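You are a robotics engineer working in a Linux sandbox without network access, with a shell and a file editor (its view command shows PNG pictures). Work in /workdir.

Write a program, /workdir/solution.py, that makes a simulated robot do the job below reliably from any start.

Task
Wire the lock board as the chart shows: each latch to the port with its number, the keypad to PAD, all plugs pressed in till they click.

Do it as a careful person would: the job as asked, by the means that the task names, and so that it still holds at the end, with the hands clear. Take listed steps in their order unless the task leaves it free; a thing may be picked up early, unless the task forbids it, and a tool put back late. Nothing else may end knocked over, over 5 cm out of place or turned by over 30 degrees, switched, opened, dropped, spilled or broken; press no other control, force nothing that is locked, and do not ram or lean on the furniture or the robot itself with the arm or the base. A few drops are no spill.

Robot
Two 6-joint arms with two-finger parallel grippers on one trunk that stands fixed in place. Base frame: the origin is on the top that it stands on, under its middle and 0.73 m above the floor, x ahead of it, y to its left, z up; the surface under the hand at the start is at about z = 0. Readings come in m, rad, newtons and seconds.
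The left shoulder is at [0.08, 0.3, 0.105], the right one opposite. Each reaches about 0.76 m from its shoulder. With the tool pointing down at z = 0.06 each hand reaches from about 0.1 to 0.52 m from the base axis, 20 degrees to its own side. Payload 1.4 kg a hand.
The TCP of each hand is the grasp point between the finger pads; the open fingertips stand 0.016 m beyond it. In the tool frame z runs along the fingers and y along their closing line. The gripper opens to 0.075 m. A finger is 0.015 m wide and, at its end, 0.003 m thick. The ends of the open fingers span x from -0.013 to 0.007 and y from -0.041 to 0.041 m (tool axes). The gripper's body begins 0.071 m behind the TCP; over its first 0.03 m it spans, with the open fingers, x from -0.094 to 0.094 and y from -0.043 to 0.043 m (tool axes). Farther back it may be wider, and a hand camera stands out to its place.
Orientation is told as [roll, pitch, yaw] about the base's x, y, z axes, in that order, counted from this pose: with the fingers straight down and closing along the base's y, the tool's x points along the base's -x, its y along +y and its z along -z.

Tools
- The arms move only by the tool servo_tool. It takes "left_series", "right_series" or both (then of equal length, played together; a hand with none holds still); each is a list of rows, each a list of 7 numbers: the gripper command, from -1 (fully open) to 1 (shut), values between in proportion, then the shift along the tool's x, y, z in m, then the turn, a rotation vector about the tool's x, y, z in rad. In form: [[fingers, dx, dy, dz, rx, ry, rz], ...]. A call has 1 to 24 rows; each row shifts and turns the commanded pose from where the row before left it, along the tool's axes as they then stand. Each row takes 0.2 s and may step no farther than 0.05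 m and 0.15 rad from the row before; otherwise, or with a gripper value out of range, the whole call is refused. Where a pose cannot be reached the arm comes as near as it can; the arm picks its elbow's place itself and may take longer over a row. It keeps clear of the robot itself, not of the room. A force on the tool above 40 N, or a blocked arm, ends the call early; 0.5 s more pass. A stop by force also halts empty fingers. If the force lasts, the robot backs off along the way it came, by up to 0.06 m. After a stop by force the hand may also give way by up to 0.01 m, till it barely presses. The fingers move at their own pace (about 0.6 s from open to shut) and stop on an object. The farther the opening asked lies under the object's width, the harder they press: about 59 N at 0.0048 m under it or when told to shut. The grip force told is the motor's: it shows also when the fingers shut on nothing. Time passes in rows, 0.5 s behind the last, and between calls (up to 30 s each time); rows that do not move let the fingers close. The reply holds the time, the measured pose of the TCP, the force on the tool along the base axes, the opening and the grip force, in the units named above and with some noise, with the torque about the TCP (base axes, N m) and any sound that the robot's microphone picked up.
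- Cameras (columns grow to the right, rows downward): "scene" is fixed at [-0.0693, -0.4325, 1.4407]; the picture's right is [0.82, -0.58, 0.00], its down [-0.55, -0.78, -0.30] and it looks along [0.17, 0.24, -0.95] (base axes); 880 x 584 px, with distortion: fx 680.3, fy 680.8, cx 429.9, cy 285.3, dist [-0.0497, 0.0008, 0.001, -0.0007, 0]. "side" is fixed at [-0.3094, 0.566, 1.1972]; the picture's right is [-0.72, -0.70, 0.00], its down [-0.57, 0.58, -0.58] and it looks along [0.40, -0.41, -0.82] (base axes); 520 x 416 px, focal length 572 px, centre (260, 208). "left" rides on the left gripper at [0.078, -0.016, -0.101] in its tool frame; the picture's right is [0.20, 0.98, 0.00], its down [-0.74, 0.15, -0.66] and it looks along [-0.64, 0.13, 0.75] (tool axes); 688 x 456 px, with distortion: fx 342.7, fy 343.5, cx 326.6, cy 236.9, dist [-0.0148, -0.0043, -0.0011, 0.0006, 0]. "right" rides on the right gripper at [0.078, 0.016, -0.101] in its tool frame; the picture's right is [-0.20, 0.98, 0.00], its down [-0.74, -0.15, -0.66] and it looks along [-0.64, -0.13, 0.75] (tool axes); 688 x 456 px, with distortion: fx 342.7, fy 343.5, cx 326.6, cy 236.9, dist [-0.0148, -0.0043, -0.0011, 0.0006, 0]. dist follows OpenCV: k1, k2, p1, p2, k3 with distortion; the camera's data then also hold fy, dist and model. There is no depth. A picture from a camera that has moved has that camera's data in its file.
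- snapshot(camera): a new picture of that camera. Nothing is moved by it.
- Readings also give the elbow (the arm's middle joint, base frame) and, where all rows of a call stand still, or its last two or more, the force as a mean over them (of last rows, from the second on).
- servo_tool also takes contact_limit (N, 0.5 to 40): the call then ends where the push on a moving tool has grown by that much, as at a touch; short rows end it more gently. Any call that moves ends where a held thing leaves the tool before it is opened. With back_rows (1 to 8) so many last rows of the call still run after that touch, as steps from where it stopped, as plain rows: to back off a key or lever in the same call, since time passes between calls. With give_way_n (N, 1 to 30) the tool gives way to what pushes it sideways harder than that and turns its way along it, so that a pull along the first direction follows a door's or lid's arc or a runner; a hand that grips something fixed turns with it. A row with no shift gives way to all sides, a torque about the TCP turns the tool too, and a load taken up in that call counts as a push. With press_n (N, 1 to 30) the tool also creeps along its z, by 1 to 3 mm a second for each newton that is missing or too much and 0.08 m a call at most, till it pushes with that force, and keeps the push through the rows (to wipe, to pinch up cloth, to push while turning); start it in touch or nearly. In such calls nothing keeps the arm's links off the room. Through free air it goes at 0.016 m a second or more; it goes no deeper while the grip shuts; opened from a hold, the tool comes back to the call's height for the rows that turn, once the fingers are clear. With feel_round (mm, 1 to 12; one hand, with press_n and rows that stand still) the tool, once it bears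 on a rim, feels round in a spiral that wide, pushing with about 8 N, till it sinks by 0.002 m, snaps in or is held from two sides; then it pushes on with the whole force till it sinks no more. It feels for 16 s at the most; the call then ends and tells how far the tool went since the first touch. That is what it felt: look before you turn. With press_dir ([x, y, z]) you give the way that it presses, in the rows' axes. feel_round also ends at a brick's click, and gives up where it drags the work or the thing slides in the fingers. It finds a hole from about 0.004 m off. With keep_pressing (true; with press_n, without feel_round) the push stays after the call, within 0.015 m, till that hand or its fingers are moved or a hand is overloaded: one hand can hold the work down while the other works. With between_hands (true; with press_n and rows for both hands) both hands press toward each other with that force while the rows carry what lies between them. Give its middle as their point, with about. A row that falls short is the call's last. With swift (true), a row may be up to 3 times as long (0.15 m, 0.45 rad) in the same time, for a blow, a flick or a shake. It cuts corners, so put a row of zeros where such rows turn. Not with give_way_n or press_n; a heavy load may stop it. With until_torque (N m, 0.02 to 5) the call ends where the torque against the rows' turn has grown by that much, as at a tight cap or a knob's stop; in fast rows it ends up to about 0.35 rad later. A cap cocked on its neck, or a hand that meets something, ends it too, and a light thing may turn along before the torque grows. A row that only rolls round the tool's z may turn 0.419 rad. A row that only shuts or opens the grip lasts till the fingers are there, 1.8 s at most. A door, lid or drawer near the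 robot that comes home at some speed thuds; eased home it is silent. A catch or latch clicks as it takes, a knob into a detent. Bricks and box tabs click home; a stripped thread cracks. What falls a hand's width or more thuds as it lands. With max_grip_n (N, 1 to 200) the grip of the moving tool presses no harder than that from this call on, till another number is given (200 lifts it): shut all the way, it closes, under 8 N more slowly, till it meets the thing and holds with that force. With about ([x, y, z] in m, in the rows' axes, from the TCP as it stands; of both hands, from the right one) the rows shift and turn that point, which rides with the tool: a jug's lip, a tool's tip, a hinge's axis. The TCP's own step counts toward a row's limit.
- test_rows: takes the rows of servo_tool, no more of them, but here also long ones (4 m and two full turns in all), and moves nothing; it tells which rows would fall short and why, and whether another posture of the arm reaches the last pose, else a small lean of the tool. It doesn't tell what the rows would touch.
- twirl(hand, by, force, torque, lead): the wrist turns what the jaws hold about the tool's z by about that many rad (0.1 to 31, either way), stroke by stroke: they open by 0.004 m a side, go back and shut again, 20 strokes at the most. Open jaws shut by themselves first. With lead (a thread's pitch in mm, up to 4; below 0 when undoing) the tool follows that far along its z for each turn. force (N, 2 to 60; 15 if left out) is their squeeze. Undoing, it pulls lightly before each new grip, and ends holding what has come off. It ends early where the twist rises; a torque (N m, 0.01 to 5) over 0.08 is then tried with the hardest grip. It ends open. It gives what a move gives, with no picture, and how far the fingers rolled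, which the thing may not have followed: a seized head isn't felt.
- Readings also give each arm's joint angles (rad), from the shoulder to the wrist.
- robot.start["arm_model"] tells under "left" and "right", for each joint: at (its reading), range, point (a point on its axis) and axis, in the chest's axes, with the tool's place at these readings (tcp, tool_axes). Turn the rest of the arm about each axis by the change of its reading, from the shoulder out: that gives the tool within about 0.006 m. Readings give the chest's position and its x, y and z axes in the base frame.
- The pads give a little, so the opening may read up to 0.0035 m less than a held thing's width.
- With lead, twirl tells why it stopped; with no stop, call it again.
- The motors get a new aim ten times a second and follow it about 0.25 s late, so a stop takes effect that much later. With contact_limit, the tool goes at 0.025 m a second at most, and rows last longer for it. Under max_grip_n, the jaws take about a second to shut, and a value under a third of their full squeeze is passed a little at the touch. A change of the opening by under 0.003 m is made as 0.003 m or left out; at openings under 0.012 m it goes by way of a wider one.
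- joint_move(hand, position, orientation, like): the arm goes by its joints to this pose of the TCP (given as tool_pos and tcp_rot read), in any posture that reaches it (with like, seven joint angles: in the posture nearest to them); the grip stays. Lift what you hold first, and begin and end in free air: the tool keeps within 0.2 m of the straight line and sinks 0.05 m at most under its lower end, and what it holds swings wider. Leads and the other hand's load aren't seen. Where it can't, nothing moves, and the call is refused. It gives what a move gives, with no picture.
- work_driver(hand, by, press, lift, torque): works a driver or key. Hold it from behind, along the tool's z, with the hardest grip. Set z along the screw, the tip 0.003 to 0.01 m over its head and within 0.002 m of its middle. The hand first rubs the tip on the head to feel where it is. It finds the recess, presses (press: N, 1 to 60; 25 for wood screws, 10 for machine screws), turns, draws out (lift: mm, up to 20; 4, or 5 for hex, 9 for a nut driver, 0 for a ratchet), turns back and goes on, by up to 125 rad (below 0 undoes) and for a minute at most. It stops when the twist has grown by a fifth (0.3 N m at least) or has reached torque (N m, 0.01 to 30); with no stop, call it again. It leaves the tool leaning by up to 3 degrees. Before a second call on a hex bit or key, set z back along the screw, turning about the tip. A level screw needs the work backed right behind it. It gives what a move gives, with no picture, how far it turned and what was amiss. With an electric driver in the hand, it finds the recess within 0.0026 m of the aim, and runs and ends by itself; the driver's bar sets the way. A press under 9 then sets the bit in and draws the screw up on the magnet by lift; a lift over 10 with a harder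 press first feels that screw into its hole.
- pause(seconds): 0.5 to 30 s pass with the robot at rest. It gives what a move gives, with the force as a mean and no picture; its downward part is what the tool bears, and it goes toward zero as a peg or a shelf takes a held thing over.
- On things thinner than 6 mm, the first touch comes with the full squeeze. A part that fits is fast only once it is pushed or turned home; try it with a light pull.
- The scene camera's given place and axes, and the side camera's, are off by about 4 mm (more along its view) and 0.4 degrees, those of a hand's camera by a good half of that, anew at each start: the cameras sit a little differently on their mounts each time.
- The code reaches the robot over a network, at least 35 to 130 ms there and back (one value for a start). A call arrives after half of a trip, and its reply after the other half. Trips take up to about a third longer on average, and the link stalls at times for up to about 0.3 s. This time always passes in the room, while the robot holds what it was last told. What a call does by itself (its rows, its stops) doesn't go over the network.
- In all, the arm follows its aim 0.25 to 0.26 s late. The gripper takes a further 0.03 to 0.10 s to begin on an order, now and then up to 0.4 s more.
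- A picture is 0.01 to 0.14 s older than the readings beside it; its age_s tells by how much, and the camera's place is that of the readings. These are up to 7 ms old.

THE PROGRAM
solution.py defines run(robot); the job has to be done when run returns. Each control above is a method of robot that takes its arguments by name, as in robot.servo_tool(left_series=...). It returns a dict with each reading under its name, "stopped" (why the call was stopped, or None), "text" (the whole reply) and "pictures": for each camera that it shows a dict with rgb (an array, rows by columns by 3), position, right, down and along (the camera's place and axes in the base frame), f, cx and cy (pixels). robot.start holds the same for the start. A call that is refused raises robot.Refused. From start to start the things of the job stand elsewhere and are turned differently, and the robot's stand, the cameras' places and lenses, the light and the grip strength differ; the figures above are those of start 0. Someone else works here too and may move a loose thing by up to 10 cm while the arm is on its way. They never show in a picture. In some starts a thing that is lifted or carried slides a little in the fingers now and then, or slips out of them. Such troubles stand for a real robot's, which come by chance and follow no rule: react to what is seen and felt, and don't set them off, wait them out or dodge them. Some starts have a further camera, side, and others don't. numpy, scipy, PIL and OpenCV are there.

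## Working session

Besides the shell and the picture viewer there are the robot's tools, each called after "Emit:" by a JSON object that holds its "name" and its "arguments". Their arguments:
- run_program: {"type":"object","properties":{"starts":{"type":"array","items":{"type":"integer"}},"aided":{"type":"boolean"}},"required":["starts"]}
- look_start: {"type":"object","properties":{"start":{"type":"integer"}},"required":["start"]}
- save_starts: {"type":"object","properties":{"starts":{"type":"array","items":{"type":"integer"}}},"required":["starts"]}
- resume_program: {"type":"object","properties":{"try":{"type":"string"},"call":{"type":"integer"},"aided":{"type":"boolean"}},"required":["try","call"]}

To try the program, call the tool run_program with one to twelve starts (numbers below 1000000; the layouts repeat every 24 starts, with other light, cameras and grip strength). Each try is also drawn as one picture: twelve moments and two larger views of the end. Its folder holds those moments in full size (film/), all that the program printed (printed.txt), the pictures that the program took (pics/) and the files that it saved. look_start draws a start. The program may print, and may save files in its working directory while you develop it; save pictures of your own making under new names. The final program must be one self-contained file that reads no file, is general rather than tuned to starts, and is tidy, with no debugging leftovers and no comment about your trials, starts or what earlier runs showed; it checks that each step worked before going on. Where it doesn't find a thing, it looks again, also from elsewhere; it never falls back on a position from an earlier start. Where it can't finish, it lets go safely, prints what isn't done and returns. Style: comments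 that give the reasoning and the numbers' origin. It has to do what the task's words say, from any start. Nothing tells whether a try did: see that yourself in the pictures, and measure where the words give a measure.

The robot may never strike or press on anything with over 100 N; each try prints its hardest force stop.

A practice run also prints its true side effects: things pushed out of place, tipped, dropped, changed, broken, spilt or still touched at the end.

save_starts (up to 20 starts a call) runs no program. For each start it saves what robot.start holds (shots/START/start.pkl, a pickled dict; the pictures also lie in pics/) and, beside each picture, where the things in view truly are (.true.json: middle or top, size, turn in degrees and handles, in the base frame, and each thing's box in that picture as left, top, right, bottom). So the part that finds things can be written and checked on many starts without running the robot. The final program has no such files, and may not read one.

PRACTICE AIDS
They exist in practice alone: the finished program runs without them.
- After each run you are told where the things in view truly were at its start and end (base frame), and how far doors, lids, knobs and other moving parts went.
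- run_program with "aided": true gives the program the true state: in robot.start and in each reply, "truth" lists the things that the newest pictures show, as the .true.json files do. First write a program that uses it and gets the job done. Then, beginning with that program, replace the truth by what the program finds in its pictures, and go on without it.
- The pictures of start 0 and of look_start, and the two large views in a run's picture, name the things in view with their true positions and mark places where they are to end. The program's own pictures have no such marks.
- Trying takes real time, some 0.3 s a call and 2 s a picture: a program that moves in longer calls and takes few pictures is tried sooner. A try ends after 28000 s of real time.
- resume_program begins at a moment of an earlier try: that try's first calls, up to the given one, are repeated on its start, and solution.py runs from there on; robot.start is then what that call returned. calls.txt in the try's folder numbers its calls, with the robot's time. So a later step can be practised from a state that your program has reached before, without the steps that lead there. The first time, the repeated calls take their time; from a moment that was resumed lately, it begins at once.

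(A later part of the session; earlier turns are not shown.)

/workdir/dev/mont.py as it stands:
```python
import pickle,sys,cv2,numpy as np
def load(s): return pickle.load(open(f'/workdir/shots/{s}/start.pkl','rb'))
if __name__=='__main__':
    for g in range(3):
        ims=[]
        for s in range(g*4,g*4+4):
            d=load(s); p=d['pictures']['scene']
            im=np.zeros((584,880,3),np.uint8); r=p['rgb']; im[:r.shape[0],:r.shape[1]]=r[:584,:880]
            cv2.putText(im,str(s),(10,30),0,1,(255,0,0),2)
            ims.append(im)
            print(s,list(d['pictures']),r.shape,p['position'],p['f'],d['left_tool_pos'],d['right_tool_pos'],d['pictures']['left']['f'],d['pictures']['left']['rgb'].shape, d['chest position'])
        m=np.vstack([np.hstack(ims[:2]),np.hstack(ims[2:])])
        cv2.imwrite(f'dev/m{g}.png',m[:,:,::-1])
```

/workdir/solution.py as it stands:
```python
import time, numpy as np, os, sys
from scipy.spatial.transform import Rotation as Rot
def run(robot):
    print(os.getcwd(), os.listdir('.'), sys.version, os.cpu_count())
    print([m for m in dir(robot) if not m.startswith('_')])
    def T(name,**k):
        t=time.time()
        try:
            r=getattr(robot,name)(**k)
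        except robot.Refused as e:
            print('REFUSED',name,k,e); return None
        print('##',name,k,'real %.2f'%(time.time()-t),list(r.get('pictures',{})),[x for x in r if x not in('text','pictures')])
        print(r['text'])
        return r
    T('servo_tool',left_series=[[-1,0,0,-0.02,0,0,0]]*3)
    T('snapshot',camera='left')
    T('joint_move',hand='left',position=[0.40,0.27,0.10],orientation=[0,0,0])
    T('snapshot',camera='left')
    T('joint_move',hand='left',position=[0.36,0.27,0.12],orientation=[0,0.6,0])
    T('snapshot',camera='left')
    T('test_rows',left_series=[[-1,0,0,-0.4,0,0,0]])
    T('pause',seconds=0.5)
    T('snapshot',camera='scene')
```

```bash
cd /workdir/dev; cat > lib0.py <<'E'
import time, numpy as np, cv2
from scipy.spatial.transform import Rotation as Rot
np.set_printoptions(precision=4,suppress=True,linewidth=200)
R0=np.diag([-1.,1.,-1.])
def rpy2R(r): return Rot.from_euler('xyz',r).as_matrix()@R0
def R2rpy(R): return Rot.from_matrix(R@R0).as_euler('xyz')
def rv(v): return Rot.from_rotvec(v).as_matrix()
def lg(R): return Rot.from_matrix(R).as_rotvec()
def Rx(a): return rv([a,0,0])
def Ry(a): return rv([0,a,0])
def Rz(a): return rv([0,0,a])
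SIDE={'left':1,'right':-1}
LO=np.array([-2.583,-1.536,0,0.035,-1.536,0.035,-2.059]); HI=np.array([3.019,2.059,0,3.054,1.536,3.107,2.059])
L1=0.264; L2=np.hypot(.245,.06); A2=np.arctan2(.06,.245)
def ik(hand,p,R):
    s=SIDE[hand]
    W=p-0.1663*R[:,2]-0.044*R[:,0]
    dx,dy=W[0]-0.06,W[1]-0.3*s
    phi=np.arctan2(dy,dx); r=np.hypot(dx,dy)
    M=Rz(-phi)@R@R0
    psi=np.arcsin(-M[1,2]); P=np.arctan2(M[0,2],M[2,2]); rho=np.arctan2(M[1,0],M[1,1])
    u=r+0.074*np.sin(P)-0.02; v=W[2]+0.074*np.cos(P)-0.105
    d=np.hypot(u,v)
    if d>L1+L2-1e-3 or d<0.05: return None
    q1=np.arctan2(u,v)-np.arccos((L1**2+d*d-L2**2)/(2*L1*d))
    q3=np.pi-np.arccos((L1**2+L2**2-d*d)/(2*L1*L2))+A2
    return np.array([-s*phi,q1,0,q3,P+np.pi-q1-q3,np.pi/2+s*psi,s*rho])
def margin(q):
    if q is None: return -9
    m=np.minimum(q-LO,HI-q); m[2]=9; return m.min()
def toolR(yaw,tilt=0,side=0):
    "yaw 0: camera toward -x; tilt>0: fingers lean toward the camera side (camera up)"
    return Rz(yaw)@Ry(tilt)@Rx(side)@R0
CAMP={'left':np.array([.078,-.016,-.101]),'right':np.array([.078,.016,-.101])}
class Arm:
    def __init__(s,robot,hand):
        s.r=robot; s.h=hand; s.g=-1; s.take(robot.start); s.cp,s.cR=s.p.copy(),s.R.copy()
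    def take(s,r):
        h=s.h; s.last=r
        s.p=np.array(r[h+'_tool_pos']); s.R=rpy2R(r[h+'_tcp_rot']); s.q=np.array(r[h+'_joint angles']); s.F=np.array(r[h+'_ft_force']); s.w=r[h+'_grip_width']; s.gf=r[h+'_grasp_force']
        ex={k:v for k,v in r.items() if not any(k.endswith(e) for e in('tool_pos','tcp_rot','ft_force','wrist_torque','grip_width','grasp_force','joint angles','elbow','text','pictures','truth','time_s','position','axes','mean force','z of','arm_model')) and v is not None}
        if ex: print('   !!',ex)
        return r
    def show(s,tag=''):
        print(f"{tag} t={s.last['time_s']} p={s.p} e={(s.p-s.cp)*1000} er={np.degrees(lg(s.R@s.cR.T)).round(1)} F={s.F} w={s.w} gf={s.gf}")
    def jump(s,p,R):
        p=np.array(p,float); q=ik(s.h,p,R)
        if margin(q)<0: print('unreachable',p,q); return False
        try: r=s.r.joint_move(hand=s.h,position=list(p),orientation=list(R2rpy(R)),like=list(q))
        except s.r.Refused as e: print('refused',p,q,e); return False
        s.take(r); s.cp,s.cR=p,R; return True
    def rows(s,poses,g=None,**k):
        if g is not None: s.g=g
        rows=[]; p,R=s.cp,s.cR
        for p2,R2 in poses:
            rows.append([float(s.g)]+list(map(float,R.T@(p2-p)))+list(map(float,lg(R.T@R2)))); p,R=np.array(p2,float),R2
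        r=s.take(s.r.servo_tool(**{s.h+'_series':rows},**k))
        s.cp,s.cR=p,R
        return r
    def line(s,p,R=None,step=0.03,turn=0.12,g=None,hold=0,**k):
        p=np.array(p,float); R=s.cR if R is None else R
        w=lg(R@s.cR.T); n=int(max(1,np.ceil(np.linalg.norm(p-s.cp)/step),np.ceil(np.linalg.norm(w)/turn)))
        poses=[(s.cp+(p-s.cp)*(i+1)/n,rv(w*(i+1)/n)@s.cR) for i in range(n)]+[(p,R)]*hold
        for i in range(0,len(poses),24):
            r=s.rows(poses[i:i+24],g,**k)
            if r['stopped']: break
        return r
    def snap(s): return s.r.snapshot(camera=s.h)['pictures'][s.h]
    def look(s,target,dist,yaw,tilt,side=0,row=0.25):
        R=toolR(yaw,tilt,side); sg=SIDE[s.h]
        d=R@(np.array([-.643,.133*sg,.754])-row*np.array([-.739,.153*sg,-.657])); d/=np.linalg.norm(d)
        p=np.array(target)-d*dist-R@CAMP[s.h]
        if p[2]<0.05: print('too low',p); return
        if s.jump(p,R):
            s.take(s.r.pause(seconds=0.5)); s.show('look'); return s.snap()
E
python3 -c "
from lib0 import *; from mont import load
for s in (0,2):
  d=load(s)
  for h in SIDE: print(ik(h,np.array(d[h+'_tool_pos']),rpy2R(d[h+'_tcp_rot'])),d[h+'_joint angles'])
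"
cat > e1.py <<'E'
def run(robot):
    L=Arm(robot,'left'); Rr=Arm(robot,'right')
    L.jump([0.25,0.27,0.13],toolR(0)); L.show()
    for i in range(3): L.line(L.cp); L.show('zero')
    for i in range(6): L.line(L.cp+[0.001,0,0]); L.show('+x')
    for i in range(6): L.line(L.cp-[0.001,0,0]); L.show('-x')
    for i in range(4): L.line(L.cp+[0,0.001,0]); L.show('+y')
    for i in range(4): L.line(L.cp+[0,0,0.001]); L.show('+z')
    for i in range(6): L.line(L.cp-[0,0,0.001]); L.show('-z')
    c=np.array([0.37,0.26,0.01])
    for yaw,tilt,dist in [(1.57,0.45,0.3),(-1.57,0.45,0.3)]:
        L.look(c,dist,yaw,tilt)
    for off,yaw,tilt,dist in [([0,0.11,0],1.57,0.4,0.2),([0,0,0],1.57,0.4,0.2),([0,-0.11,0],1.57,0.4,0.2),([-0.08,-0.09,0],1.57,0.3,0.18),([-0.08,-0.09,0],0,0,0.18),([0,-0.11,0],0,0,0.2),([0,0,0],0,0,0.2),([0,0.11,0],0,0,0.2),([-0.08,-0.09,0],-1.57,0.3,0.18),([0,-0.11,0],-1.57,0.3,0.2),([0,0,0],-1.57,0.3,0.2),([0,0.11,0],-1.57,0.3,0.2),([-0.08,0.11,0],-1.57,0.3,0.2)]:
        L.look(c+off,dist,yaw,tilt)
    for yaw,tilt in [(1.57,0.4),(0.6,0),(-1,0.2)]:
        L.look([0.32,0.58,0.007],0.19,yaw,tilt)
    for yaw,tilt in [(1.57,0.4),(0,0),(-1.57,0.4)]:
        Rr.look([0.27,-0.25,0.007],0.19,yaw,tilt)
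E
cat lib0.py e1.py > ../solution.py
```

```text
[0.0078 0.4382 0.     1.285  1.4232 1.5567 0.0118] [0.009, 0.44, 0.0, 1.283, 1.424, 1.557, 0.01]
[0.0105 0.4495 0.     1.2632 1.4518 1.5636 0.0105] [0.01, 0.45, 0.0, 1.262, 1.452, 1.562, 0.01]
[-1.0847  0.3801  0.      1.4202  1.3277  1.5815 -1.0778] [-1.086, 0.38, 0.0, 1.419, 1.328, 1.581, -1.079]
[0.0093 0.4516 0.     1.2874 1.4196 1.5566 0.0093] [0.009, 0.452, 0.0, 1.286, 1.421, 1.557, 0.01]
```

Emit:
{"name": "run_program", "arguments": {"starts": [7]}}

```text
start 7: the program ran to its end; ended at 69 s after 84 calls; force stops 0; side effects: none; picture: runs/005_start7/film.png
truly, at the start (base frame, m): red lead middle [0.184, 0.565, 0.003]; red plug middle [0.11, 0.502, 0.007], turned -35.0 degrees; red plug middle [0.15, 0.474, 0.007], turned -35.0 degrees; red lead middle [0.202, -0.155, 0.003]; red plug middle [0.22, -0.06, 0.007], turned -177.0 degrees; red plug middle [0.172, -0.063, 0.007], turned -177.0 degrees; red lead middle [0.303, 0.667, 0.003]; red plug middle [0.299, 0.57, 0.007], turned 11.0 degrees; red plug middle [0.346, 0.58, 0.007], turned 11.0 degrees; red lead middle [0.336, -0.15, 0.003]; red plug middle [0.336, -0.053, 0.007], turned -166.0 degrees; red plug middle [0.289, -0.065, 0.007], turned -166.0 degrees; red lead middle [0.392, 0.668, 0.003]; red plug middle [0.398, 0.572, 0.007], turned 18.0 degrees; red plug middle [0.444, 0.586, 0.007], turned 18.0 degrees; red lead middle [0.404, -0.143, 0.003]
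truly, at the end (base frame, m): red lead middle [0.184, 0.565, 0.003]; red plug middle [0.11, 0.502, 0.007], turned -35.0 degrees; red plug middle [0.15, 0.474, 0.007], turned -35.0 degrees; red lead middle [0.202, -0.155, 0.003]; red plug middle [0.22, -0.06, 0.007], turned -177.0 degrees; red plug middle [0.172, -0.063, 0.007], turned -177.0 degrees; red lead middle [0.303, 0.667, 0.003]; red plug middle [0.299, 0.57, 0.007], turned 11.0 degrees; red plug middle [0.346, 0.58, 0.007], turned 11.0 degrees; red lead middle [0.336, -0.15, 0.003]; red plug middle [0.336, -0.053, 0.007], turned -166.0 degrees; red plug middle [0.289, -0.065, 0.007], turned -166.0 degrees; red lead middle [0.392, 0.668, 0.003]; red plug middle [0.398, 0.572, 0.007], turned 18.0 degrees; red plug middle [0.444, 0.586, 0.007], turned 18.0 degrees; red lead middle [0.404, -0.143, 0.003]
 w=0.0749 gf=0.1
-z t=25.4 p=[0.25   0.271  0.1283] e=[ 0.  -3.   0.3] er=[-0.6  0.5  0. ] F=[ 2.1 -0.5  1. ] w=0.0749 gf=0.1
unreachable [0.3816 0.2824 0.1838] [-0.2854  0.2871  0.      1.4064  1.5836  1.1404  1.2549]
unreachable [0.3584 0.2375 0.1838] [ 0.5288  0.3616  0.      1.3125  1.7068  1.9556 -0.9944]
look t=27.8 p=[0.3705 0.3908 0.0868] e=[-1.9031  0.8059  1.4425] er=[ 0.9 -0.1 -0.4] F=[-2.5 -2.2 -0.2] w=0.0749 gf=0.0
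look t=30.1 p=[0.3729 0.2818 0.0831] e=[ 0.4969  1.8059 -2.2575] er=[ 0.4  0.4 -0.4] F=[2.8 1.4 0.8] w=0.0749 gf=0.1
look t=32.3 p=[0.3732 0.1713 0.083 ] e=[ 0.7969  1.3059 -2.3575] er=[ 0.5  0.3 -0.3] F=[2.5 0.5 0.3] w=0.0749 gf=0.0
look t=34.6 p=[0.2909 0.1846 0.0677] e=[ 0.3391 -1.0021  0.3743] er=[-0.7  0.8 -0.1] F=[2.8 0.7 0.8] w=0.0749 gf=0.1
look t=37.1 p=[0.287  0.1689 0.0692] e=[-0.9648 -0.5515 -0.1761] er=[-0.7  0.1  0.3] F=[-0.3  1.5 -0.4] w=0.0749 gf=0.1
look t=39.4 p=[0.3567 0.1449 0.0883] e=[-2.3719 -2.7128  1.1043] er=[-0.7 -0.1  0.1] F=[-3.9  1.5 -1.2] w=0.0749 gf=0.1
look t=41.7 p=[0.3599 0.2563 0.0846] e=[ 0.8281 -1.3128 -2.5957] er=[-0.3  0.8  0.3] F=[ 2.9 -0.4  0.5] w=0.0749 gf=0.2
look t=43.9 p=[0.3567 0.3666 0.0854] e=[-2.3719 -1.0128 -1.7957] er=[-0.2  0.5  0.3] F=[-2.   0.2 -1.5] w=0.0749 gf=0.0
look t=46.6 p=[0.2918 0.1502 0.0689] e=[ 2.3361 -4.1971  1.5743] er=[-1.6 -0.8  0.6] F=[0.3 0.7 0.3] w=0.0749 gf=0.1
look t=49.0 p=[0.3646 0.1359 0.0878] e=[-3.0227 -1.7252  0.8227] er=[-0.9 -0.   0.2] F=[-3.9  1.6 -0.6] w=0.0749 gf=0.0
look t=51.2 p=[0.3672 0.2458 0.0849] e=[-0.4227 -1.8252 -2.0773] er=[-0.1  0.8  0.4] F=[ 3.7 -2.3  0.7] w=0.0749 gf=0.0
look t=53.5 p=[0.3683 0.3562 0.0844] e=[ 0.6773 -1.4252 -2.5773] er=[-0.3  0.7  0.3] F=[ 3.2 -1.5  0.4] w=0.0749 gf=0.1
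look t=55.8 p=[0.291  0.3568 0.0862] e=[ 3.3773 -0.8252 -0.7773] er=[-0.4  0.2 -0.1] F=[3.5 0.8 0.4] w=0.0749 gf=0.1
unreachable [0.3215 0.6006 0.0724] None
look t=58.4 p=[0.3134 0.5785 0.0771] e=[-2.0793  3.3713  1.8141] er=[ 1.   0.  -0.1] F=[-0.6 -1.  -0.6] w=0.0749 gf=0.0
look t=61.0 p=[0.3231 0.5728 0.0713] e=[ 0.4375 -0.3367 -3.9125] er=[-0.8  0.3  0.5] F=[2.3 2.5 0.1] w=0.0749 gf=0.0
look t=63.5 p=[ 0.2683 -0.2287  0.0711] e=[-0.2486  0.677  -1.3196] er=[ 0.1  0.7 -0.5] F=[1.9 2.5 1.5] w=0.0749 gf=0.1
look t=65.9 p=[ 0.2642 -0.2496  0.0746] e=[ 0.6817 -1.0678 -0.6859] er=[-0.7  0.4  0.4] F=[ 1.6  0.2 -0.1] w=0.0749 gf=0.2
look t=68.3 p=[ 0.2717 -0.2717  0.0714] e=[ 0.2157 -1.0794 -1.0196] er=[-0.5  0.4  0.4] F=[ 2.2 -0.8 -1. ] w=0.0749 gf=0.0
```

```bash
cd /workdir/; head -28 runs/005_start7/printed.txt; cat > dev/grid.py <<'E'
import sys,cv2,numpy as np,os
def grid(ims,cols,out='/workdir/dev/t.png'):
    h=max(i.shape[0] for i in ims); w=max(i.shape[1] for i in ims)
    rows=(len(ims)+cols-1)//cols; m=np.zeros((rows*h,cols*w,3),np.uint8)
    for k,i in enumerate(ims): m[k//cols*h:k//cols*h+i.shape[0],k%cols*w:k%cols*w+i.shape[1]]=i
    cv2.imwrite(out,m)
if __name__=='__main__':
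    cols=int(sys.argv[1]); sc=float(sys.argv[2]); ims=[]
    for f in sys.argv[3:]:
        im=cv2.imread(f); im=cv2.resize(im,None,fx=sc,fy=sc,interpolation=cv2.INTER_AREA if sc<1 else cv2.INTER_CUBIC)
        cv2.putText(im,os.path.basename(f)[:-4],(5,18),0,.6,(0,255,255),2); ims.append(im)
    grid(ims,cols)
E
ls runs/005_start7/pics/*.png | xargs -n1 basename | tr '\n' ' '; P=runs/005_start7/pics; python3 dev/grid.py 2 1 $(ls $P/*_left.png | sed -n '2,7p')
```

```text
 t=1.6 p=[0.2548 0.2669 0.1297] e=[ 4.8 -3.1 -0.3] er=[-0.8 -0.7 -0.2] F=[ 2.2 -0.9  1. ] w=0.0749 gf=0.0
zero t=2.4 p=[0.2542 0.2673 0.13  ] e=[ 4.2 -2.7  0. ] er=[-0.8 -0.5 -0.1] F=[2.7 1.4 1.7] w=0.0749 gf=0.0
zero t=3.2 p=[0.2541 0.2674 0.13  ] e=[ 4.1 -2.6  0. ] er=[-0.8 -0.5 -0.1] F=[ 3.  -0.8  0.9] w=0.0749 gf=0.2
zero t=4.1 p=[0.2541 0.2674 0.1299] e=[ 4.1 -2.6 -0.1] er=[-0.8 -0.4 -0.1] F=[ 1.9 -1.5  1.1] w=0.0749 gf=0.0
+x t=4.9 p=[0.2541 0.2672 0.1299] e=[ 3.1 -2.8 -0.1] er=[-0.8 -0.4 -0.1] F=[0.7 0.  0.7] w=0.0749 gf=0.0
+x t=5.7 p=[0.2533 0.2681 0.1301] e=[ 1.3 -1.9  0.1] er=[-0.8 -0.2 -0. ] F=[-0.1  0.3 -1.3] w=0.0749 gf=0.0
+x t=6.5 p=[0.2535 0.2674 0.13  ] e=[ 0.5 -2.6  0. ] er=[-0.8 -0.3 -0.1] F=[-1.6  1.1 -1.1] w=0.0749 gf=0.0
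+x t=7.4 p=[0.2535 0.2675 0.13  ] e=[-0.5 -2.5  0. ] er=[-0.8 -0.3 -0.1] F=[-1.   0.2 -1. ] w=0.0749 gf=0.0
+x t=8.2 p=[0.2538 0.2678 0.13  ] e=[-1.2 -2.2  0. ] er=[-0.8 -0.3 -0.1] F=[-1.5  0.3 -0.9] w=0.0749 gf=0.1
+x t=9.0 p=[0.2541 0.268  0.1288] e=[-1.9 -2.  -1.2] er=[-0.7  0.1  0. ] F=[-3.5  0.3 -3.8] w=0.0749 gf=0.0
-x t=9.8 p=[0.2542 0.2676 0.1288] e=[-0.8 -2.4 -1.2] er=[-0.7  0.1 -0.1] F=[-2.1 -0.1  0.3] w=0.0749 gf=0.0
-x t=10.7 p=[0.254  0.2673 0.129 ] e=[ 0.  -2.7 -1. ] er=[-0.7  0.1 -0.1] F=[-1.9 -0.6 -1.1] w=0.0749 gf=0.0
-x t=11.5 p=[0.2538 0.2676 0.1291] e=[ 0.8 -2.4 -0.9] er=[-0.7  0.1  0. ] F=[-1.   0.5 -2. ] w=0.0749 gf=0.1
-x t=12.3 p=[0.2535 0.2671 0.1292] e=[ 1.5 -2.9 -0.8] er=[-0.7  0.1 -0.1] F=[-0.2  0.3 -1. ] w=0.0749 gf=0.0
-x t=13.1 p=[0.2535 0.2671 0.1294] e=[ 2.5 -2.9 -0.6] er=[-0.7  0.  -0.1] F=[2.7 0.1 0.9] w=0.0749 gf=0.2
-x t=13.9 p=[0.2525 0.2676 0.1293] e=[ 2.5 -2.4 -0.7] er=[-0.7 -0.1 -0. ] F=[ 3.6 -1.3  2.5] w=0.0749 gf=0.1
+y t=14.8 p=[0.2525 0.2678 0.1293] e=[ 2.5 -3.2 -0.7] er=[-0.7 -0.1 -0. ] F=[ 2.4 -0.5  1.2] w=0.0749 gf=0.0
+y t=15.6 p=[0.2525 0.268  0.1293] e=[ 2.5 -4.  -0.7] er=[-0.7 -0.1  0.1] F=[ 1.7 -0.7  0.6] w=0.0749 gf=0.0
+y t=16.4 p=[0.2528 0.269  0.1296] e=[ 2.8 -4.  -0.4] er=[-0.7 -0.1  0.1] F=[2.3 0.4 2.3] w=0.0749 gf=0.0
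+y t=17.2 p=[0.2525 0.2699 0.1293] e=[ 2.5 -4.1 -0.7] er=[-0.7 -0.1  0.1] F=[ 2.3 -1.   1.2] w=0.0749 gf=0.1
+z t=18.1 p=[0.2516 0.2699 0.1298] e=[ 1.6 -4.1 -1.2] er=[-0.7  0.1  0.1] F=[ 2.  -0.9 -0.6] w=0.0749 gf=0.1
+z t=18.9 p=[0.2518 0.2699 0.1297] e=[ 1.8 -4.1 -2.3] er=[-0.7  0.1  0.1] F=[ 1.3 -1.6 -0.5] w=0.0749 gf=0.0
+z t=19.7 p=[0.251  0.271  0.1297] e=[ 1.  -3.  -3.3] er=[-0.7  0.3  0. ] F=[ 1.7 -1.  -0.4] w=0.0749 gf=0.0
+z t=20.5 p=[0.2497 0.2711 0.1302] e=[-0.3 -2.9 -3.8] er=[-0.6  0.6  0. ] F=[ 0.  -0.6 -2.2] w=0.0749 gf=0.0
-z t=21.3 p=[0.2501 0.271  0.1301] e=[ 0.1 -3.  -2.9] er=[-0.6  0.5  0. ] F=[ 0.8 -1.8 -0.3] w=0.0749 gf=0.1
-z t=22.1 p=[0.2504 0.2709 0.13  ] e=[ 0.4 -3.1 -2. ] er=[-0.6  0.5  0. ] F=[-0.1 -0.1 -0.6] w=0.0749 gf=0.0
-z t=23.0 p=[0.2505 0.2711 0.13  ] e=[ 0.5 -2.9 -1. ] er=[-0.6  0.5  0. ] F=[ 1.7 -0.6  0.7] w=0.0749 gf=0.1
-z t=23.8 p=[0.2505 0.271  0.13  ] e=[ 0.5 -3.   0. ] er=[-0.6  0.5  0. ] F=[2.2 0.5 0.3] w=0.0749 gf=0.1
000_left.png 000_right.png 000_scene.png 000_side.png 037_left.png 041_left.png 044_left.png 048_left.png 051_left.png 054_left.png 058_left.png 061_left.png 065_left.png 068_left.png 071_left.png 075_left.png 078_left.png 082_left.png 085_left.png 089_right.png 092_right.png 095_right.png 
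```

View /workdir/dev/t.png

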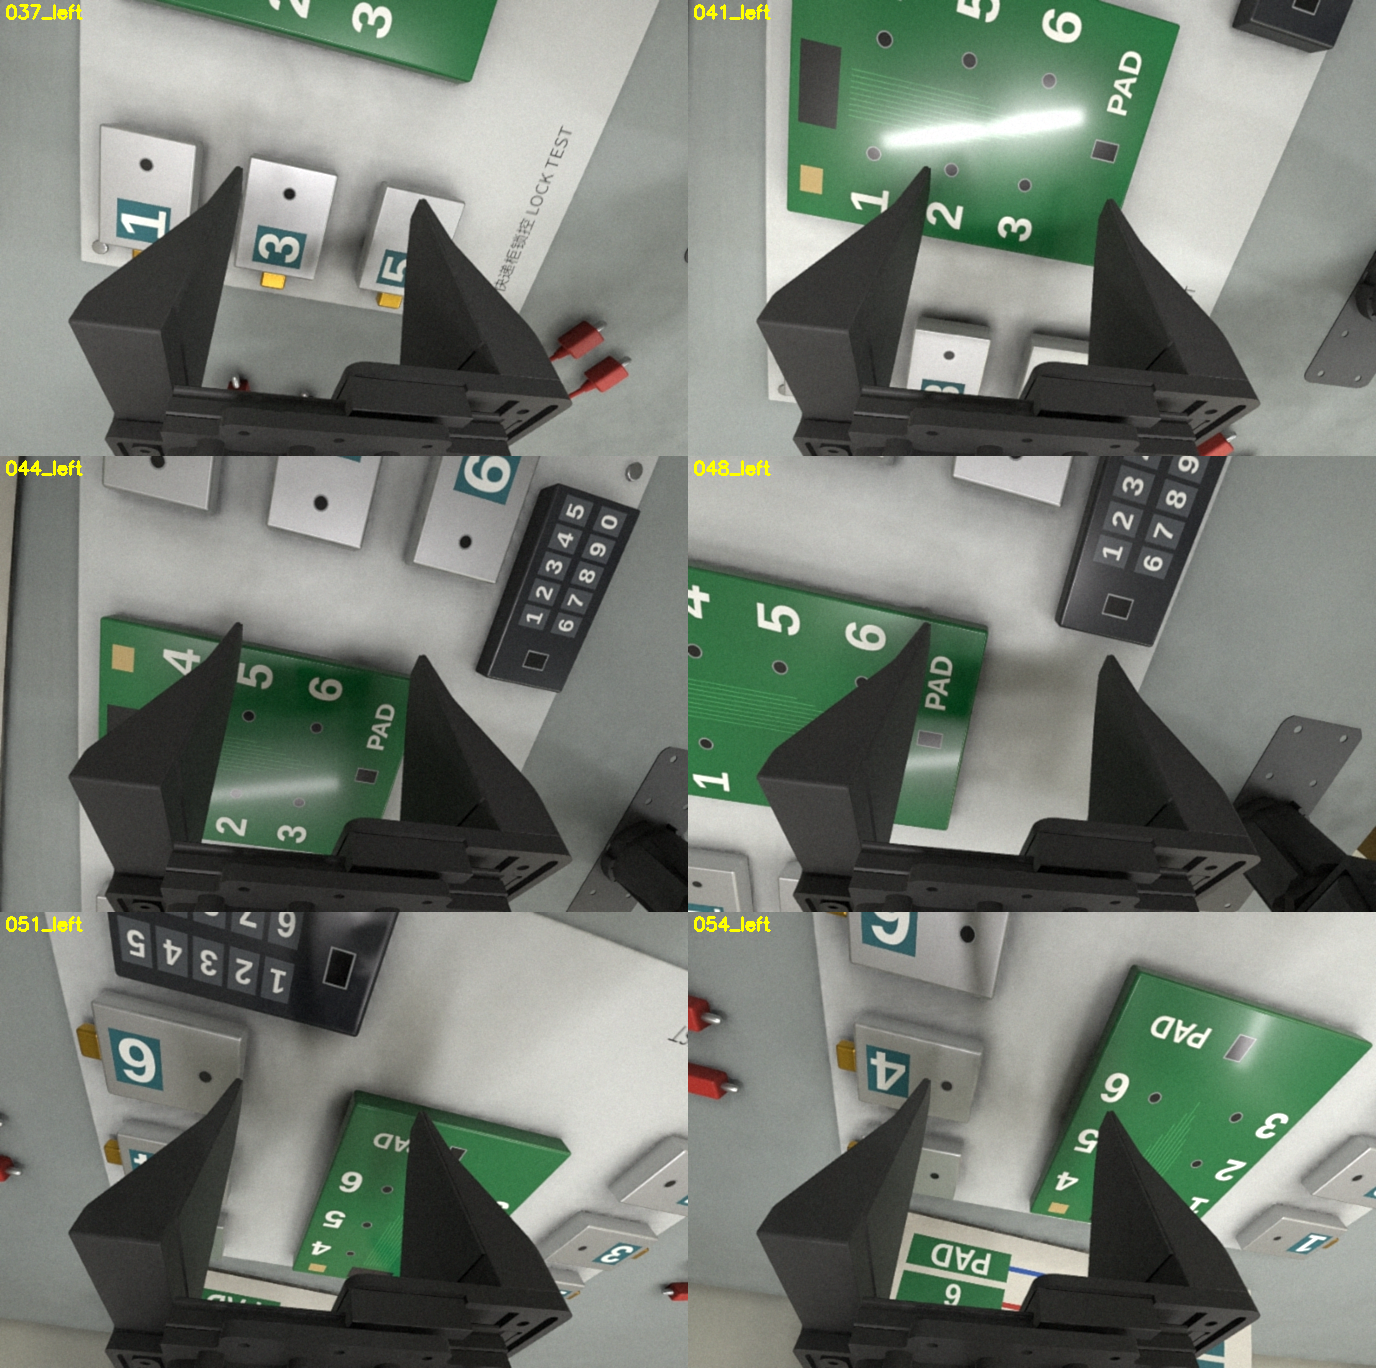

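```bash
cd /workdir/; P=runs/005_start7/pics; python3 dev/grid.py 2 1 $P/082_left.png $P/089_right.png $P/092_right.png $P/095_right.png
```

```text
(no output)
```

View /workdir/dev/t.png

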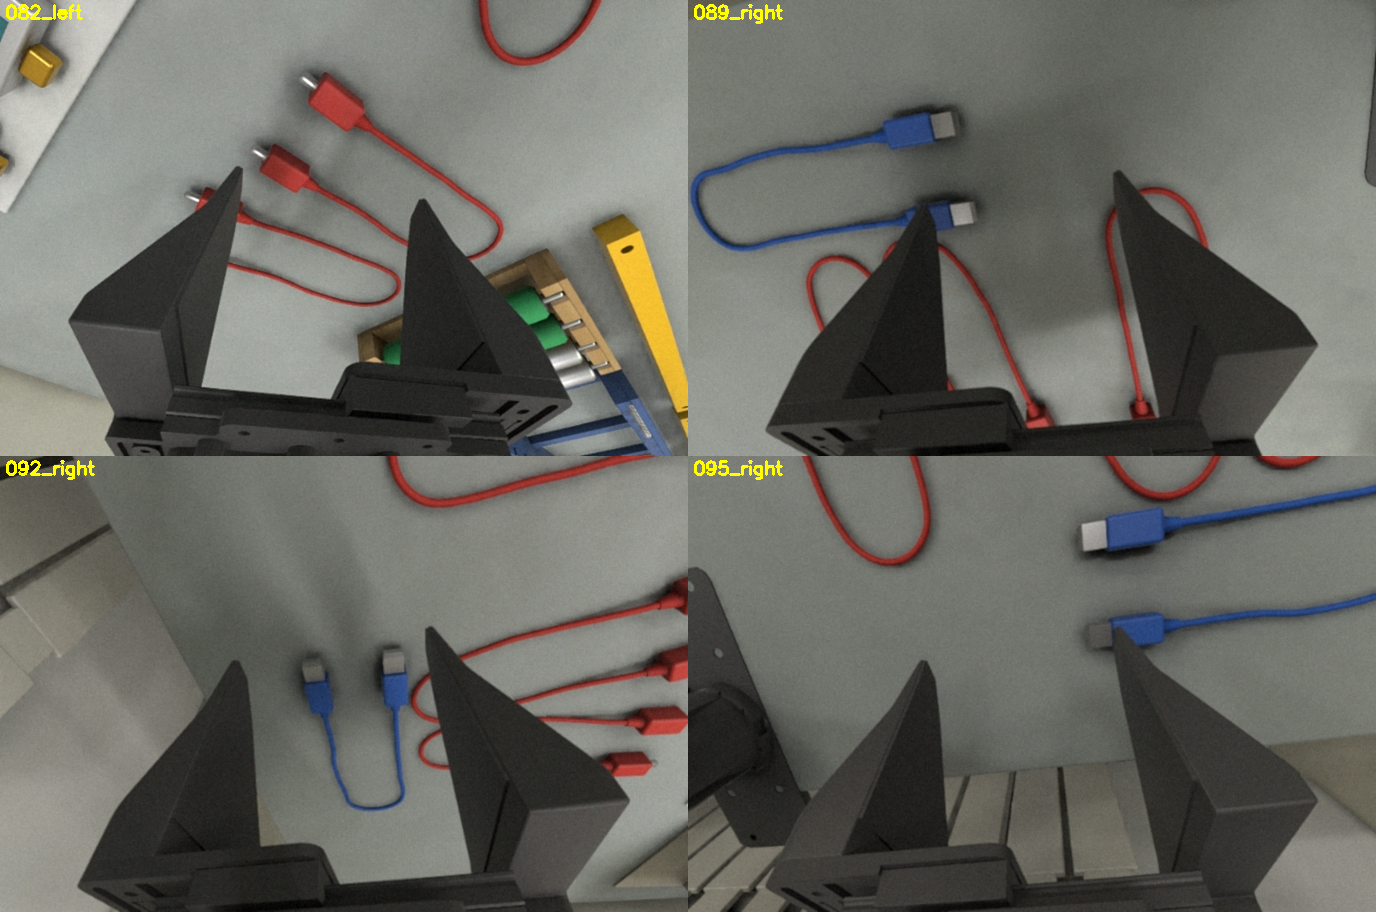

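```bash
cd /workdir/dev; cat > cam0.py <<'E'
from lib0 import *
import json,glob
def loadpic(f):
    c=json.load(open(f[:-4]+'.json')); c['rgb']=cv2.imread(f)[:,:,::-1].copy(); c['file']=f
    return c
def camR(c):
    R=np.array([c['right'],c['down'],c['along']]).T; u,_,vt=np.linalg.svd(R); return u@vt
def Kof(c): return np.array([[c['f'],0,c['cx']],[0,c.get('fy',c['f']),c['cy']],[0,0,1.]]),np.array(c.get('dist',[0]*5),float)
def proj(c,R,t,P):
    K,d=Kof(c); Q=(np.asarray(P,float).reshape(-1,3)-t)@R
    return cv2.projectPoints(Q,np.zeros(3),np.zeros(3),K,d)[0].reshape(-1,2)
def rays(c,uv):
    K,d=Kof(c); n=cv2.undistortPoints(np.asarray(uv,float).reshape(-1,1,2),K,d).reshape(-1,2)
    return np.c_[n,np.ones(len(n))]
def ortho(c,R,t,x0,x1,y0,y1,z,res):
    xs=np.arange(x1,x0,-res); ys=np.arange(y1,y0,-res)
    X,Y=np.meshgrid(xs,ys,indexing='ij'); uv=proj(c,R,t,np.stack([X,Y,X*0+z],-1)).astype(np.float32).reshape(*X.shape,2)
    return cv2.remap(c['rgb'],uv[...,0],uv[...,1],cv2.INTER_CUBIC)
E
cat > sfm.py <<'E'
from cam0 import *
from scipy.optimize import least_squares
from scipy.sparse import lil_matrix
import pickle
fs=sorted(glob.glob('/workdir/runs/005_start7/pics/*_left.png'))[1:14]
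cs=[loadpic(f) for f in fs]
sift=cv2.SIFT_create(contrastThreshold=0.02)
res=0.0004; F=[]
fm=np.full((456,688),255,np.uint8)
cv2.fillPoly(fm,[np.array([[60,320],[235,155],[250,170],[215,380],[340,355],[395,355],[410,190],[430,190],[580,390],[580,456],[90,456]])],0)
for c in cs:
    R,t=camR(c),np.array(c['position'])
    o=ortho(c,R,t,0.2,0.52,0.05,0.47,0.018,res); m=ortho(dict(c,rgb=fm),R,t,0.2,0.52,0.05,0.47,0.018,res)
    m=cv2.erode((m>250).astype(np.uint8),np.ones((15,15)))
    k,d=sift.detectAndCompute(cv2.cvtColor(o,cv2.COLOR_RGB2GRAY),m)
    pt=np.array([a.pt for a in k]); P=np.c_[0.52-pt[:,1]*res,0.47-pt[:,0]*res,np.full(len(pt),0.018)]
    F.append((P,proj(c,R,t,P),d,np.array([a.size for a in k]),np.array([a.angle for a in k])))
par={}
def find(a):
    while par.setdefault(a,a)!=a: a=par[a]
    return a
for i in range(len(cs)):
  for j in range(i):
    D=np.linalg.norm(F[i][2][:,None]-F[j][2][None],axis=2); D[np.linalg.norm(F[i][0][:,None]-F[j][0][None],axis=2)>0.02]=1e3
    b=D.argmin(1); s=np.sort(D,1); ok=np.where((s[:,0]<0.7*s[:,1])&(s[:,0]<200)&(F[i][3]<25))[0]
    if len(ok)<10: continue
    E,inl=cv2.findEssentialMat(rays(cs[i],F[i][1][ok])[:,:2],rays(cs[j],F[j][1][b[ok]])[:,:2],np.eye(3),cv2.RANSAC,0.999,1/343)
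    for a in ok[inl.ravel()>0]: par[find((i,a))]=find((j,b[a]))
tr={}
for a in list(par): tr.setdefault(find(a),[]).append(a)
tr=[t for t in tr.values() if len(t)>=3 and len({a[0] for a in t})==len(t)]
print(len(tr),'tracks')
obs=np.array([(i,k) for k,t in enumerate(tr) for i,a in t]); uv=np.array([rays(cs[i],F[i][1][a])[0,:2] for t in tr for i,a in t])
X0=np.array([np.mean([F[i][0][a] for i,a in t],0) for t in tr]); n=len(cs)
Rs=np.array([camR(c) for c in cs]); ts=np.array([c['position'] for c in cs])
def f(x):
    c=x[:6*n].reshape(n,6); X=x[6*n:].reshape(-1,3); R=Rot.from_rotvec(c[:,:3]).as_matrix()@Rs
    Q=np.einsum('nij,ni->nj',R[obs[:,0]],X[obs[:,1]]-(ts+c[:,3:])[obs[:,0]])
    return np.r_[((Q[:,:2]/Q[:,2:]-uv)*343).ravel(),(c/[.2,.2,.2,.02,.02,.02]).ravel()]
S=lil_matrix((2*len(obs)+6*n,6*n+X0.size),dtype=int)
for r,(i,k) in enumerate(obs): S[2*r:2*r+2,6*i:6*i+6]=1; S[2*r:2*r+2,6*n+3*k:6*n+3*k+3]=1
for r in range(6*n): S[2*len(obs)+r,r]=1
x=np.r_[np.zeros(6*n),X0.ravel()]
for sc in (5,0.5):
    x=least_squares(f,x,jac_sparsity=S,loss='soft_l1',f_scale=sc,x_scale='jac',max_nfev=150).x
print('med',np.median(np.abs(f(x)[:2*len(obs)])),np.bincount(obs[:,0]))
c=x[:6*n].reshape(n,6); X=x[6*n:].reshape(-1,3); print(np.c_[np.degrees(c[:,:3]),c[:,3:]*1000].round(1))
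pickle.dump((fs,Rot.from_rotvec(c[:,:3]).as_matrix()@Rs,ts+c[:,3:],X),open('sfm.pkl','wb'))
b=X[(abs(X[:,0]-.37)<.06)&(abs(X[:,1]-.26)<.05)]
pl=least_squares(lambda p:(p[0]*(b[:,0]-.37)+p[1]*(b[:,1]-.26)+p[2]-b[:,2])*1000,[0,0,0.01],loss='cauchy',f_scale=.3).x; print(pl)
h=X[:,2]-(pl[0]*(X[:,0]-.37)+pl[1]*(X[:,1]-.26)+pl[2])
for nm,m in dict(board=abs(X[:,1]-.26)<.05,left=(X[:,1]>.34)&(X[:,0]>.29),right=(X[:,1]<.18)&(X[:,0]>.29),key=(X[:,1]<.2)&(X[:,0]<.28),txt=(X[:,1]>.26)&(X[:,0]<.28)).items(): print(nm,m.sum(),np.percentile(h[m]*1000,[25,50,75]) if m.any() else '')
E
time python3 sfm.py
```

```text
266 tracks
med 0.07476305571480237 [ 45  56 126 116  98  78  78  65  58 110  51  60  75]
[[ 0.5  0.3  0.2  9.9  0.7 -0.2]
 [ 0.5  0.7  0.2  6.9  1.3  0.1]
 [ 0.2  0.8  0.3  3.2  3.4  0.5]
 [ 0.2  0.6  0.3  4.8  5.5  2.5]
 [-0.1 -0.1  0.6 -1.4 -0.5  1.6]
 [-0.1  0.   0.3 -3.4 -3.6  0.3]
 [ 0.1  0.   0.4  1.1 -4.8  0.9]
 [ 0.2 -0.2  0.4  4.2 -5.9  0.9]
 [-0.6 -0.8  0.4 -8.2  2.2 -0.9]
 [-0.3 -0.7  0.2 -9.5 -1.6 -2.4]
 [-0.4 -1.   0.3 -6.1 -1.8 -0.7]
 [-0.4 -1.1  0.3 -2.8 -2.7  0.4]
 [-0.1 -1.   0.4 -0.6 -0.1  2.1]]
[-0.0218  0.0065  0.0175]
board 68 [-0.1136 -0.0029  0.0558]
left 36 [-0.304  -0.1718  0.0125]
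right 0 
key 94 [-0.6114 -0.4559 -0.3841]
txt 24 [-16.3813 -16.1849 -15.9827]
real	0m16.524s
user	0m15.679s
sys	0m4.183s
```

```bash
cd /workdir/dev; cat > orth.py <<'E'
from cam0 import *
import pickle
fs,Rs,ts,X=pickle.load(open('sfm.pkl','rb')); cs=[loadpic(f) for f in fs]
n=np.array([0.0218,-0.0065,1]); n/=np.linalg.norm(n); Rp=rv(np.cross([0,0,1],n)); tp=np.array([.37,.26,.0175])
fm=np.full((456,688),255,np.uint8)
cv2.fillPoly(fm,[np.array([[60,320],[235,155],[250,170],[215,380],[340,355],[395,355],[410,190],[430,190],[580,390],[580,456],[90,456]])],0)
def mosaic(Rp,tp,x0,x1,y0,y1,z,res):
    st=[]
    for c,R,t in zip(cs,Rs,ts):
        R2,t2=Rp.T@R,Rp.T@(t-tp)
        o=ortho(c,R2,t2,x0,x1,y0,y1,z,res).astype(np.float32); m=ortho(dict(c,rgb=fm),R2,t2,x0,x1,y0,y1,z,res)
        o[m<250]=np.nan; st.append(o)
    return np.nan_to_num(np.nanmedian(st,0)).astype(np.uint8)
if __name__=='__main__':
    m=mosaic(Rp,tp,-.17,.13,-.2,.2,0,0.0003); cv2.imwrite('t.png',m[:,:,::-1])
E
python3 orth.py 2>/dev/null
```

```text
(no output)
```

View /workdir/dev/t.png

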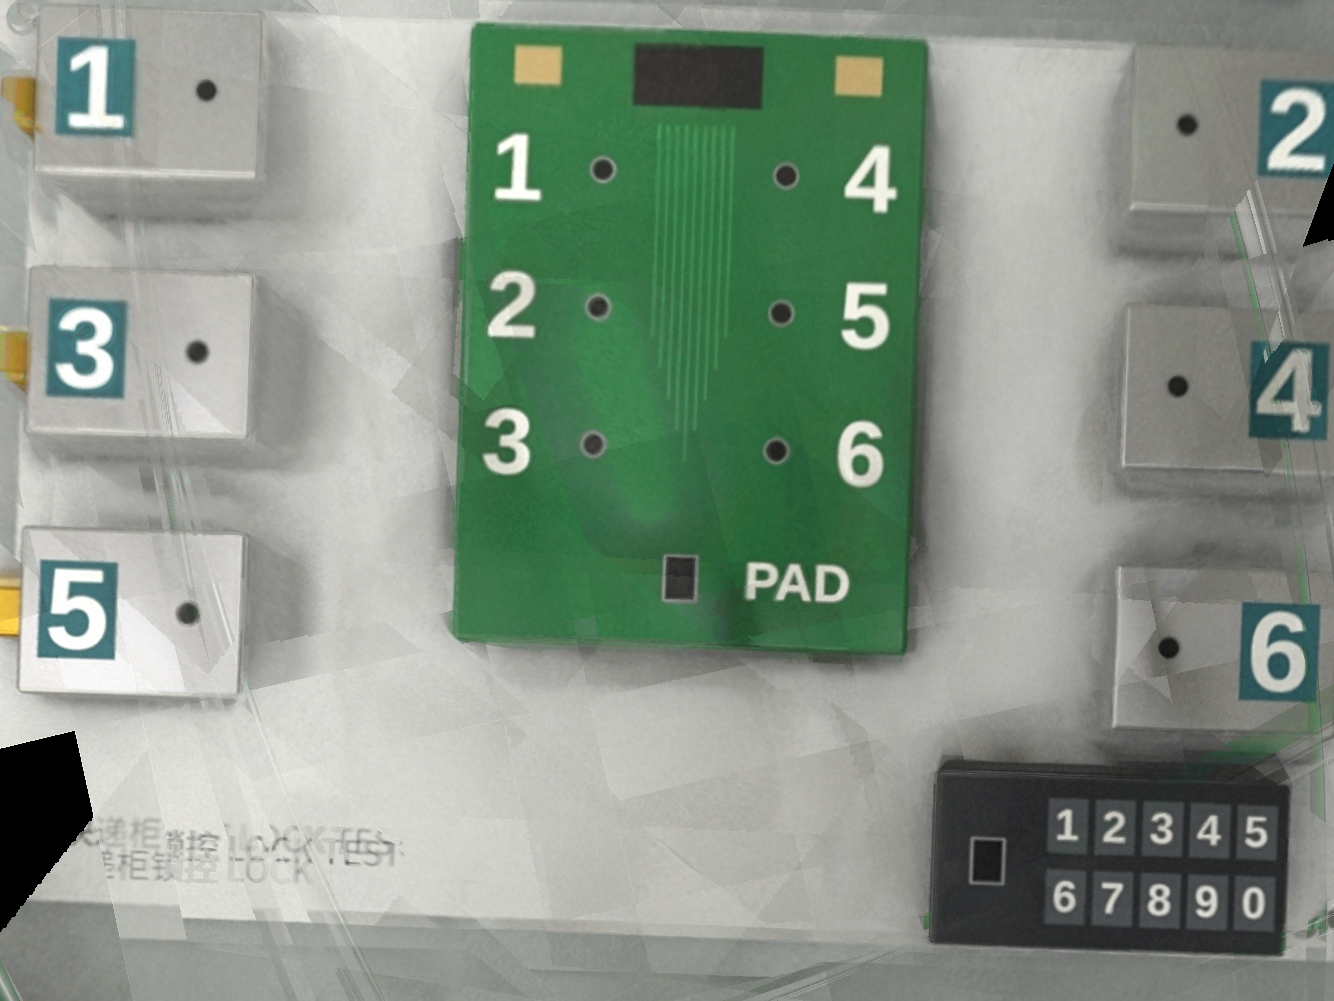

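```bash
cd /workdir/dev; cat > orth2.py <<'E'
from orth import *
from mont import load
import warnings; warnings.simplefilter('ignore')
# hole centres read off the first mosaic
px=np.array([[603,170],[598,307],[593,444],[786,176],[781,313],[776,451]]); P=np.c_[.13-px[:,1]*.0003,.2-px[:,0]*.0003]
yaw=np.arctan2(-(1187-206+1178-197+1168-188)*0+(125-90+386-352+648-613),(1187-206+1178-197+1168-188))
Rp2=Rp@Rz(-yaw); tp2=tp+Rp@np.r_[P[[1,4]].mean(0),0]
res=0.0002
m=mosaic(Rp2,tp2,-.2,.1,-.22,.22,0,res); cv2.imwrite('mos.png',m[:,:,::-1]); pickle.dump((Rp2,tp2),open('frame.pkl','wb'))
g=cv2.cvtColor(m,cv2.COLOR_RGB2GRAY)
n,lab,st,ce=cv2.connectedComponentsWithStats((g<60).astype(np.uint8))
for s,c in zip(st,ce):
    if 300<s[4]<3500 and s[2]<80 and s[3]<80: print('hole',np.round([100-c[1]*.2,220-c[0]*.2],2),s[2:4]*.2,2*np.sqrt(s[4]/np.pi)*.2)
# scale from the fixed cameras
small=cv2.resize(m,None,fx=.2,fy=.2,interpolation=cv2.INTER_AREA)
def feat(im):
    im=im.astype(np.float32); l=np.log(im+10); f=np.dstack([l.mean(2),2*(l[...,1]-l[...,0])]); return f-cv2.GaussianBlur(f,(0,0),6)
T=feat(small)[10:280,20:420]
for s in (2,4,6,7,8,12,13,14,17,21,22):
    c=load(s)['pictures']['scene']; R,t=camR(c),c['position']; best=(0,)
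    o=feat(ortho(c,R,t,0.1,0.6,-.05,.6,0.02,0.001))
    for a in np.arange(-12,13,1.):
        for k in np.arange(.94,1.03,.01):
            M=cv2.getRotationMatrix2D((250,325),a,1/k); w=cv2.warpAffine(o,M,(650,500)); v=cv2.matchTemplate(w,T,cv2.TM_CCOEFF_NORMED).max()
            if v>best[0]: best=(v,a,k)
    print(s,np.round(best,3))
E
time python3 orth2.py
```

```text
hole [  60.88 -147.13] [5.4 5.2] 5.126369495396695
hole [ 60.76 147.23] [5.  4.8] 4.824398291783005
hole [ 41.37 -27.42] [5.4 5.4] 5.253935032892806
hole [41.24 27.54] [4.8 4.8] 4.829673742557378
hole [  0.09 -27.41] [5.4 5.2] 5.302181546095191
hole [-0.01 27.47] [4.4 4.6] 4.299702104745696
hole [ -17.57 -147.14] [5.8 5.8] 5.673402479192263
hole [-17.79 147.12] [4.2 4.8] 4.1673717604969704
hole [-41.21 -27.43] [5.4 5.8] 5.486290444147052
hole [-80.23   0.05] [ 8. 12.] 10.628349467763265
hole [ -96.14 -147.1 ] [6.2 6.2] 6.080697030695505
hole [-155.67 -215.21] [9.6 9. ] 9.139174696581014
hole [-161.9   -95.02] [ 8.4 12.2] 11.209071249415175
hole [-195.2   217.59] [ 7.6 14.6] 8.401690327554178
2 [0.597 0.    1.01 ]
4 [0.538 0.    1.02 ]
6 [0.538 0.    1.02 ]
7 [0.552 0.    1.02 ]
8 [0.591 0.    1.01 ]
12 [0.559 0.    1.03 ]
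13 [0.537 0.    1.02 ]
14 [0.506 0.    1.02 ]
17 [0.613 0.    1.02 ]
21 [0.604 0.    1.02 ]
22 [0.545 0.    1.01 ]
real	1m5.776s
user	1m0.596s
sys	0m12.625s
```

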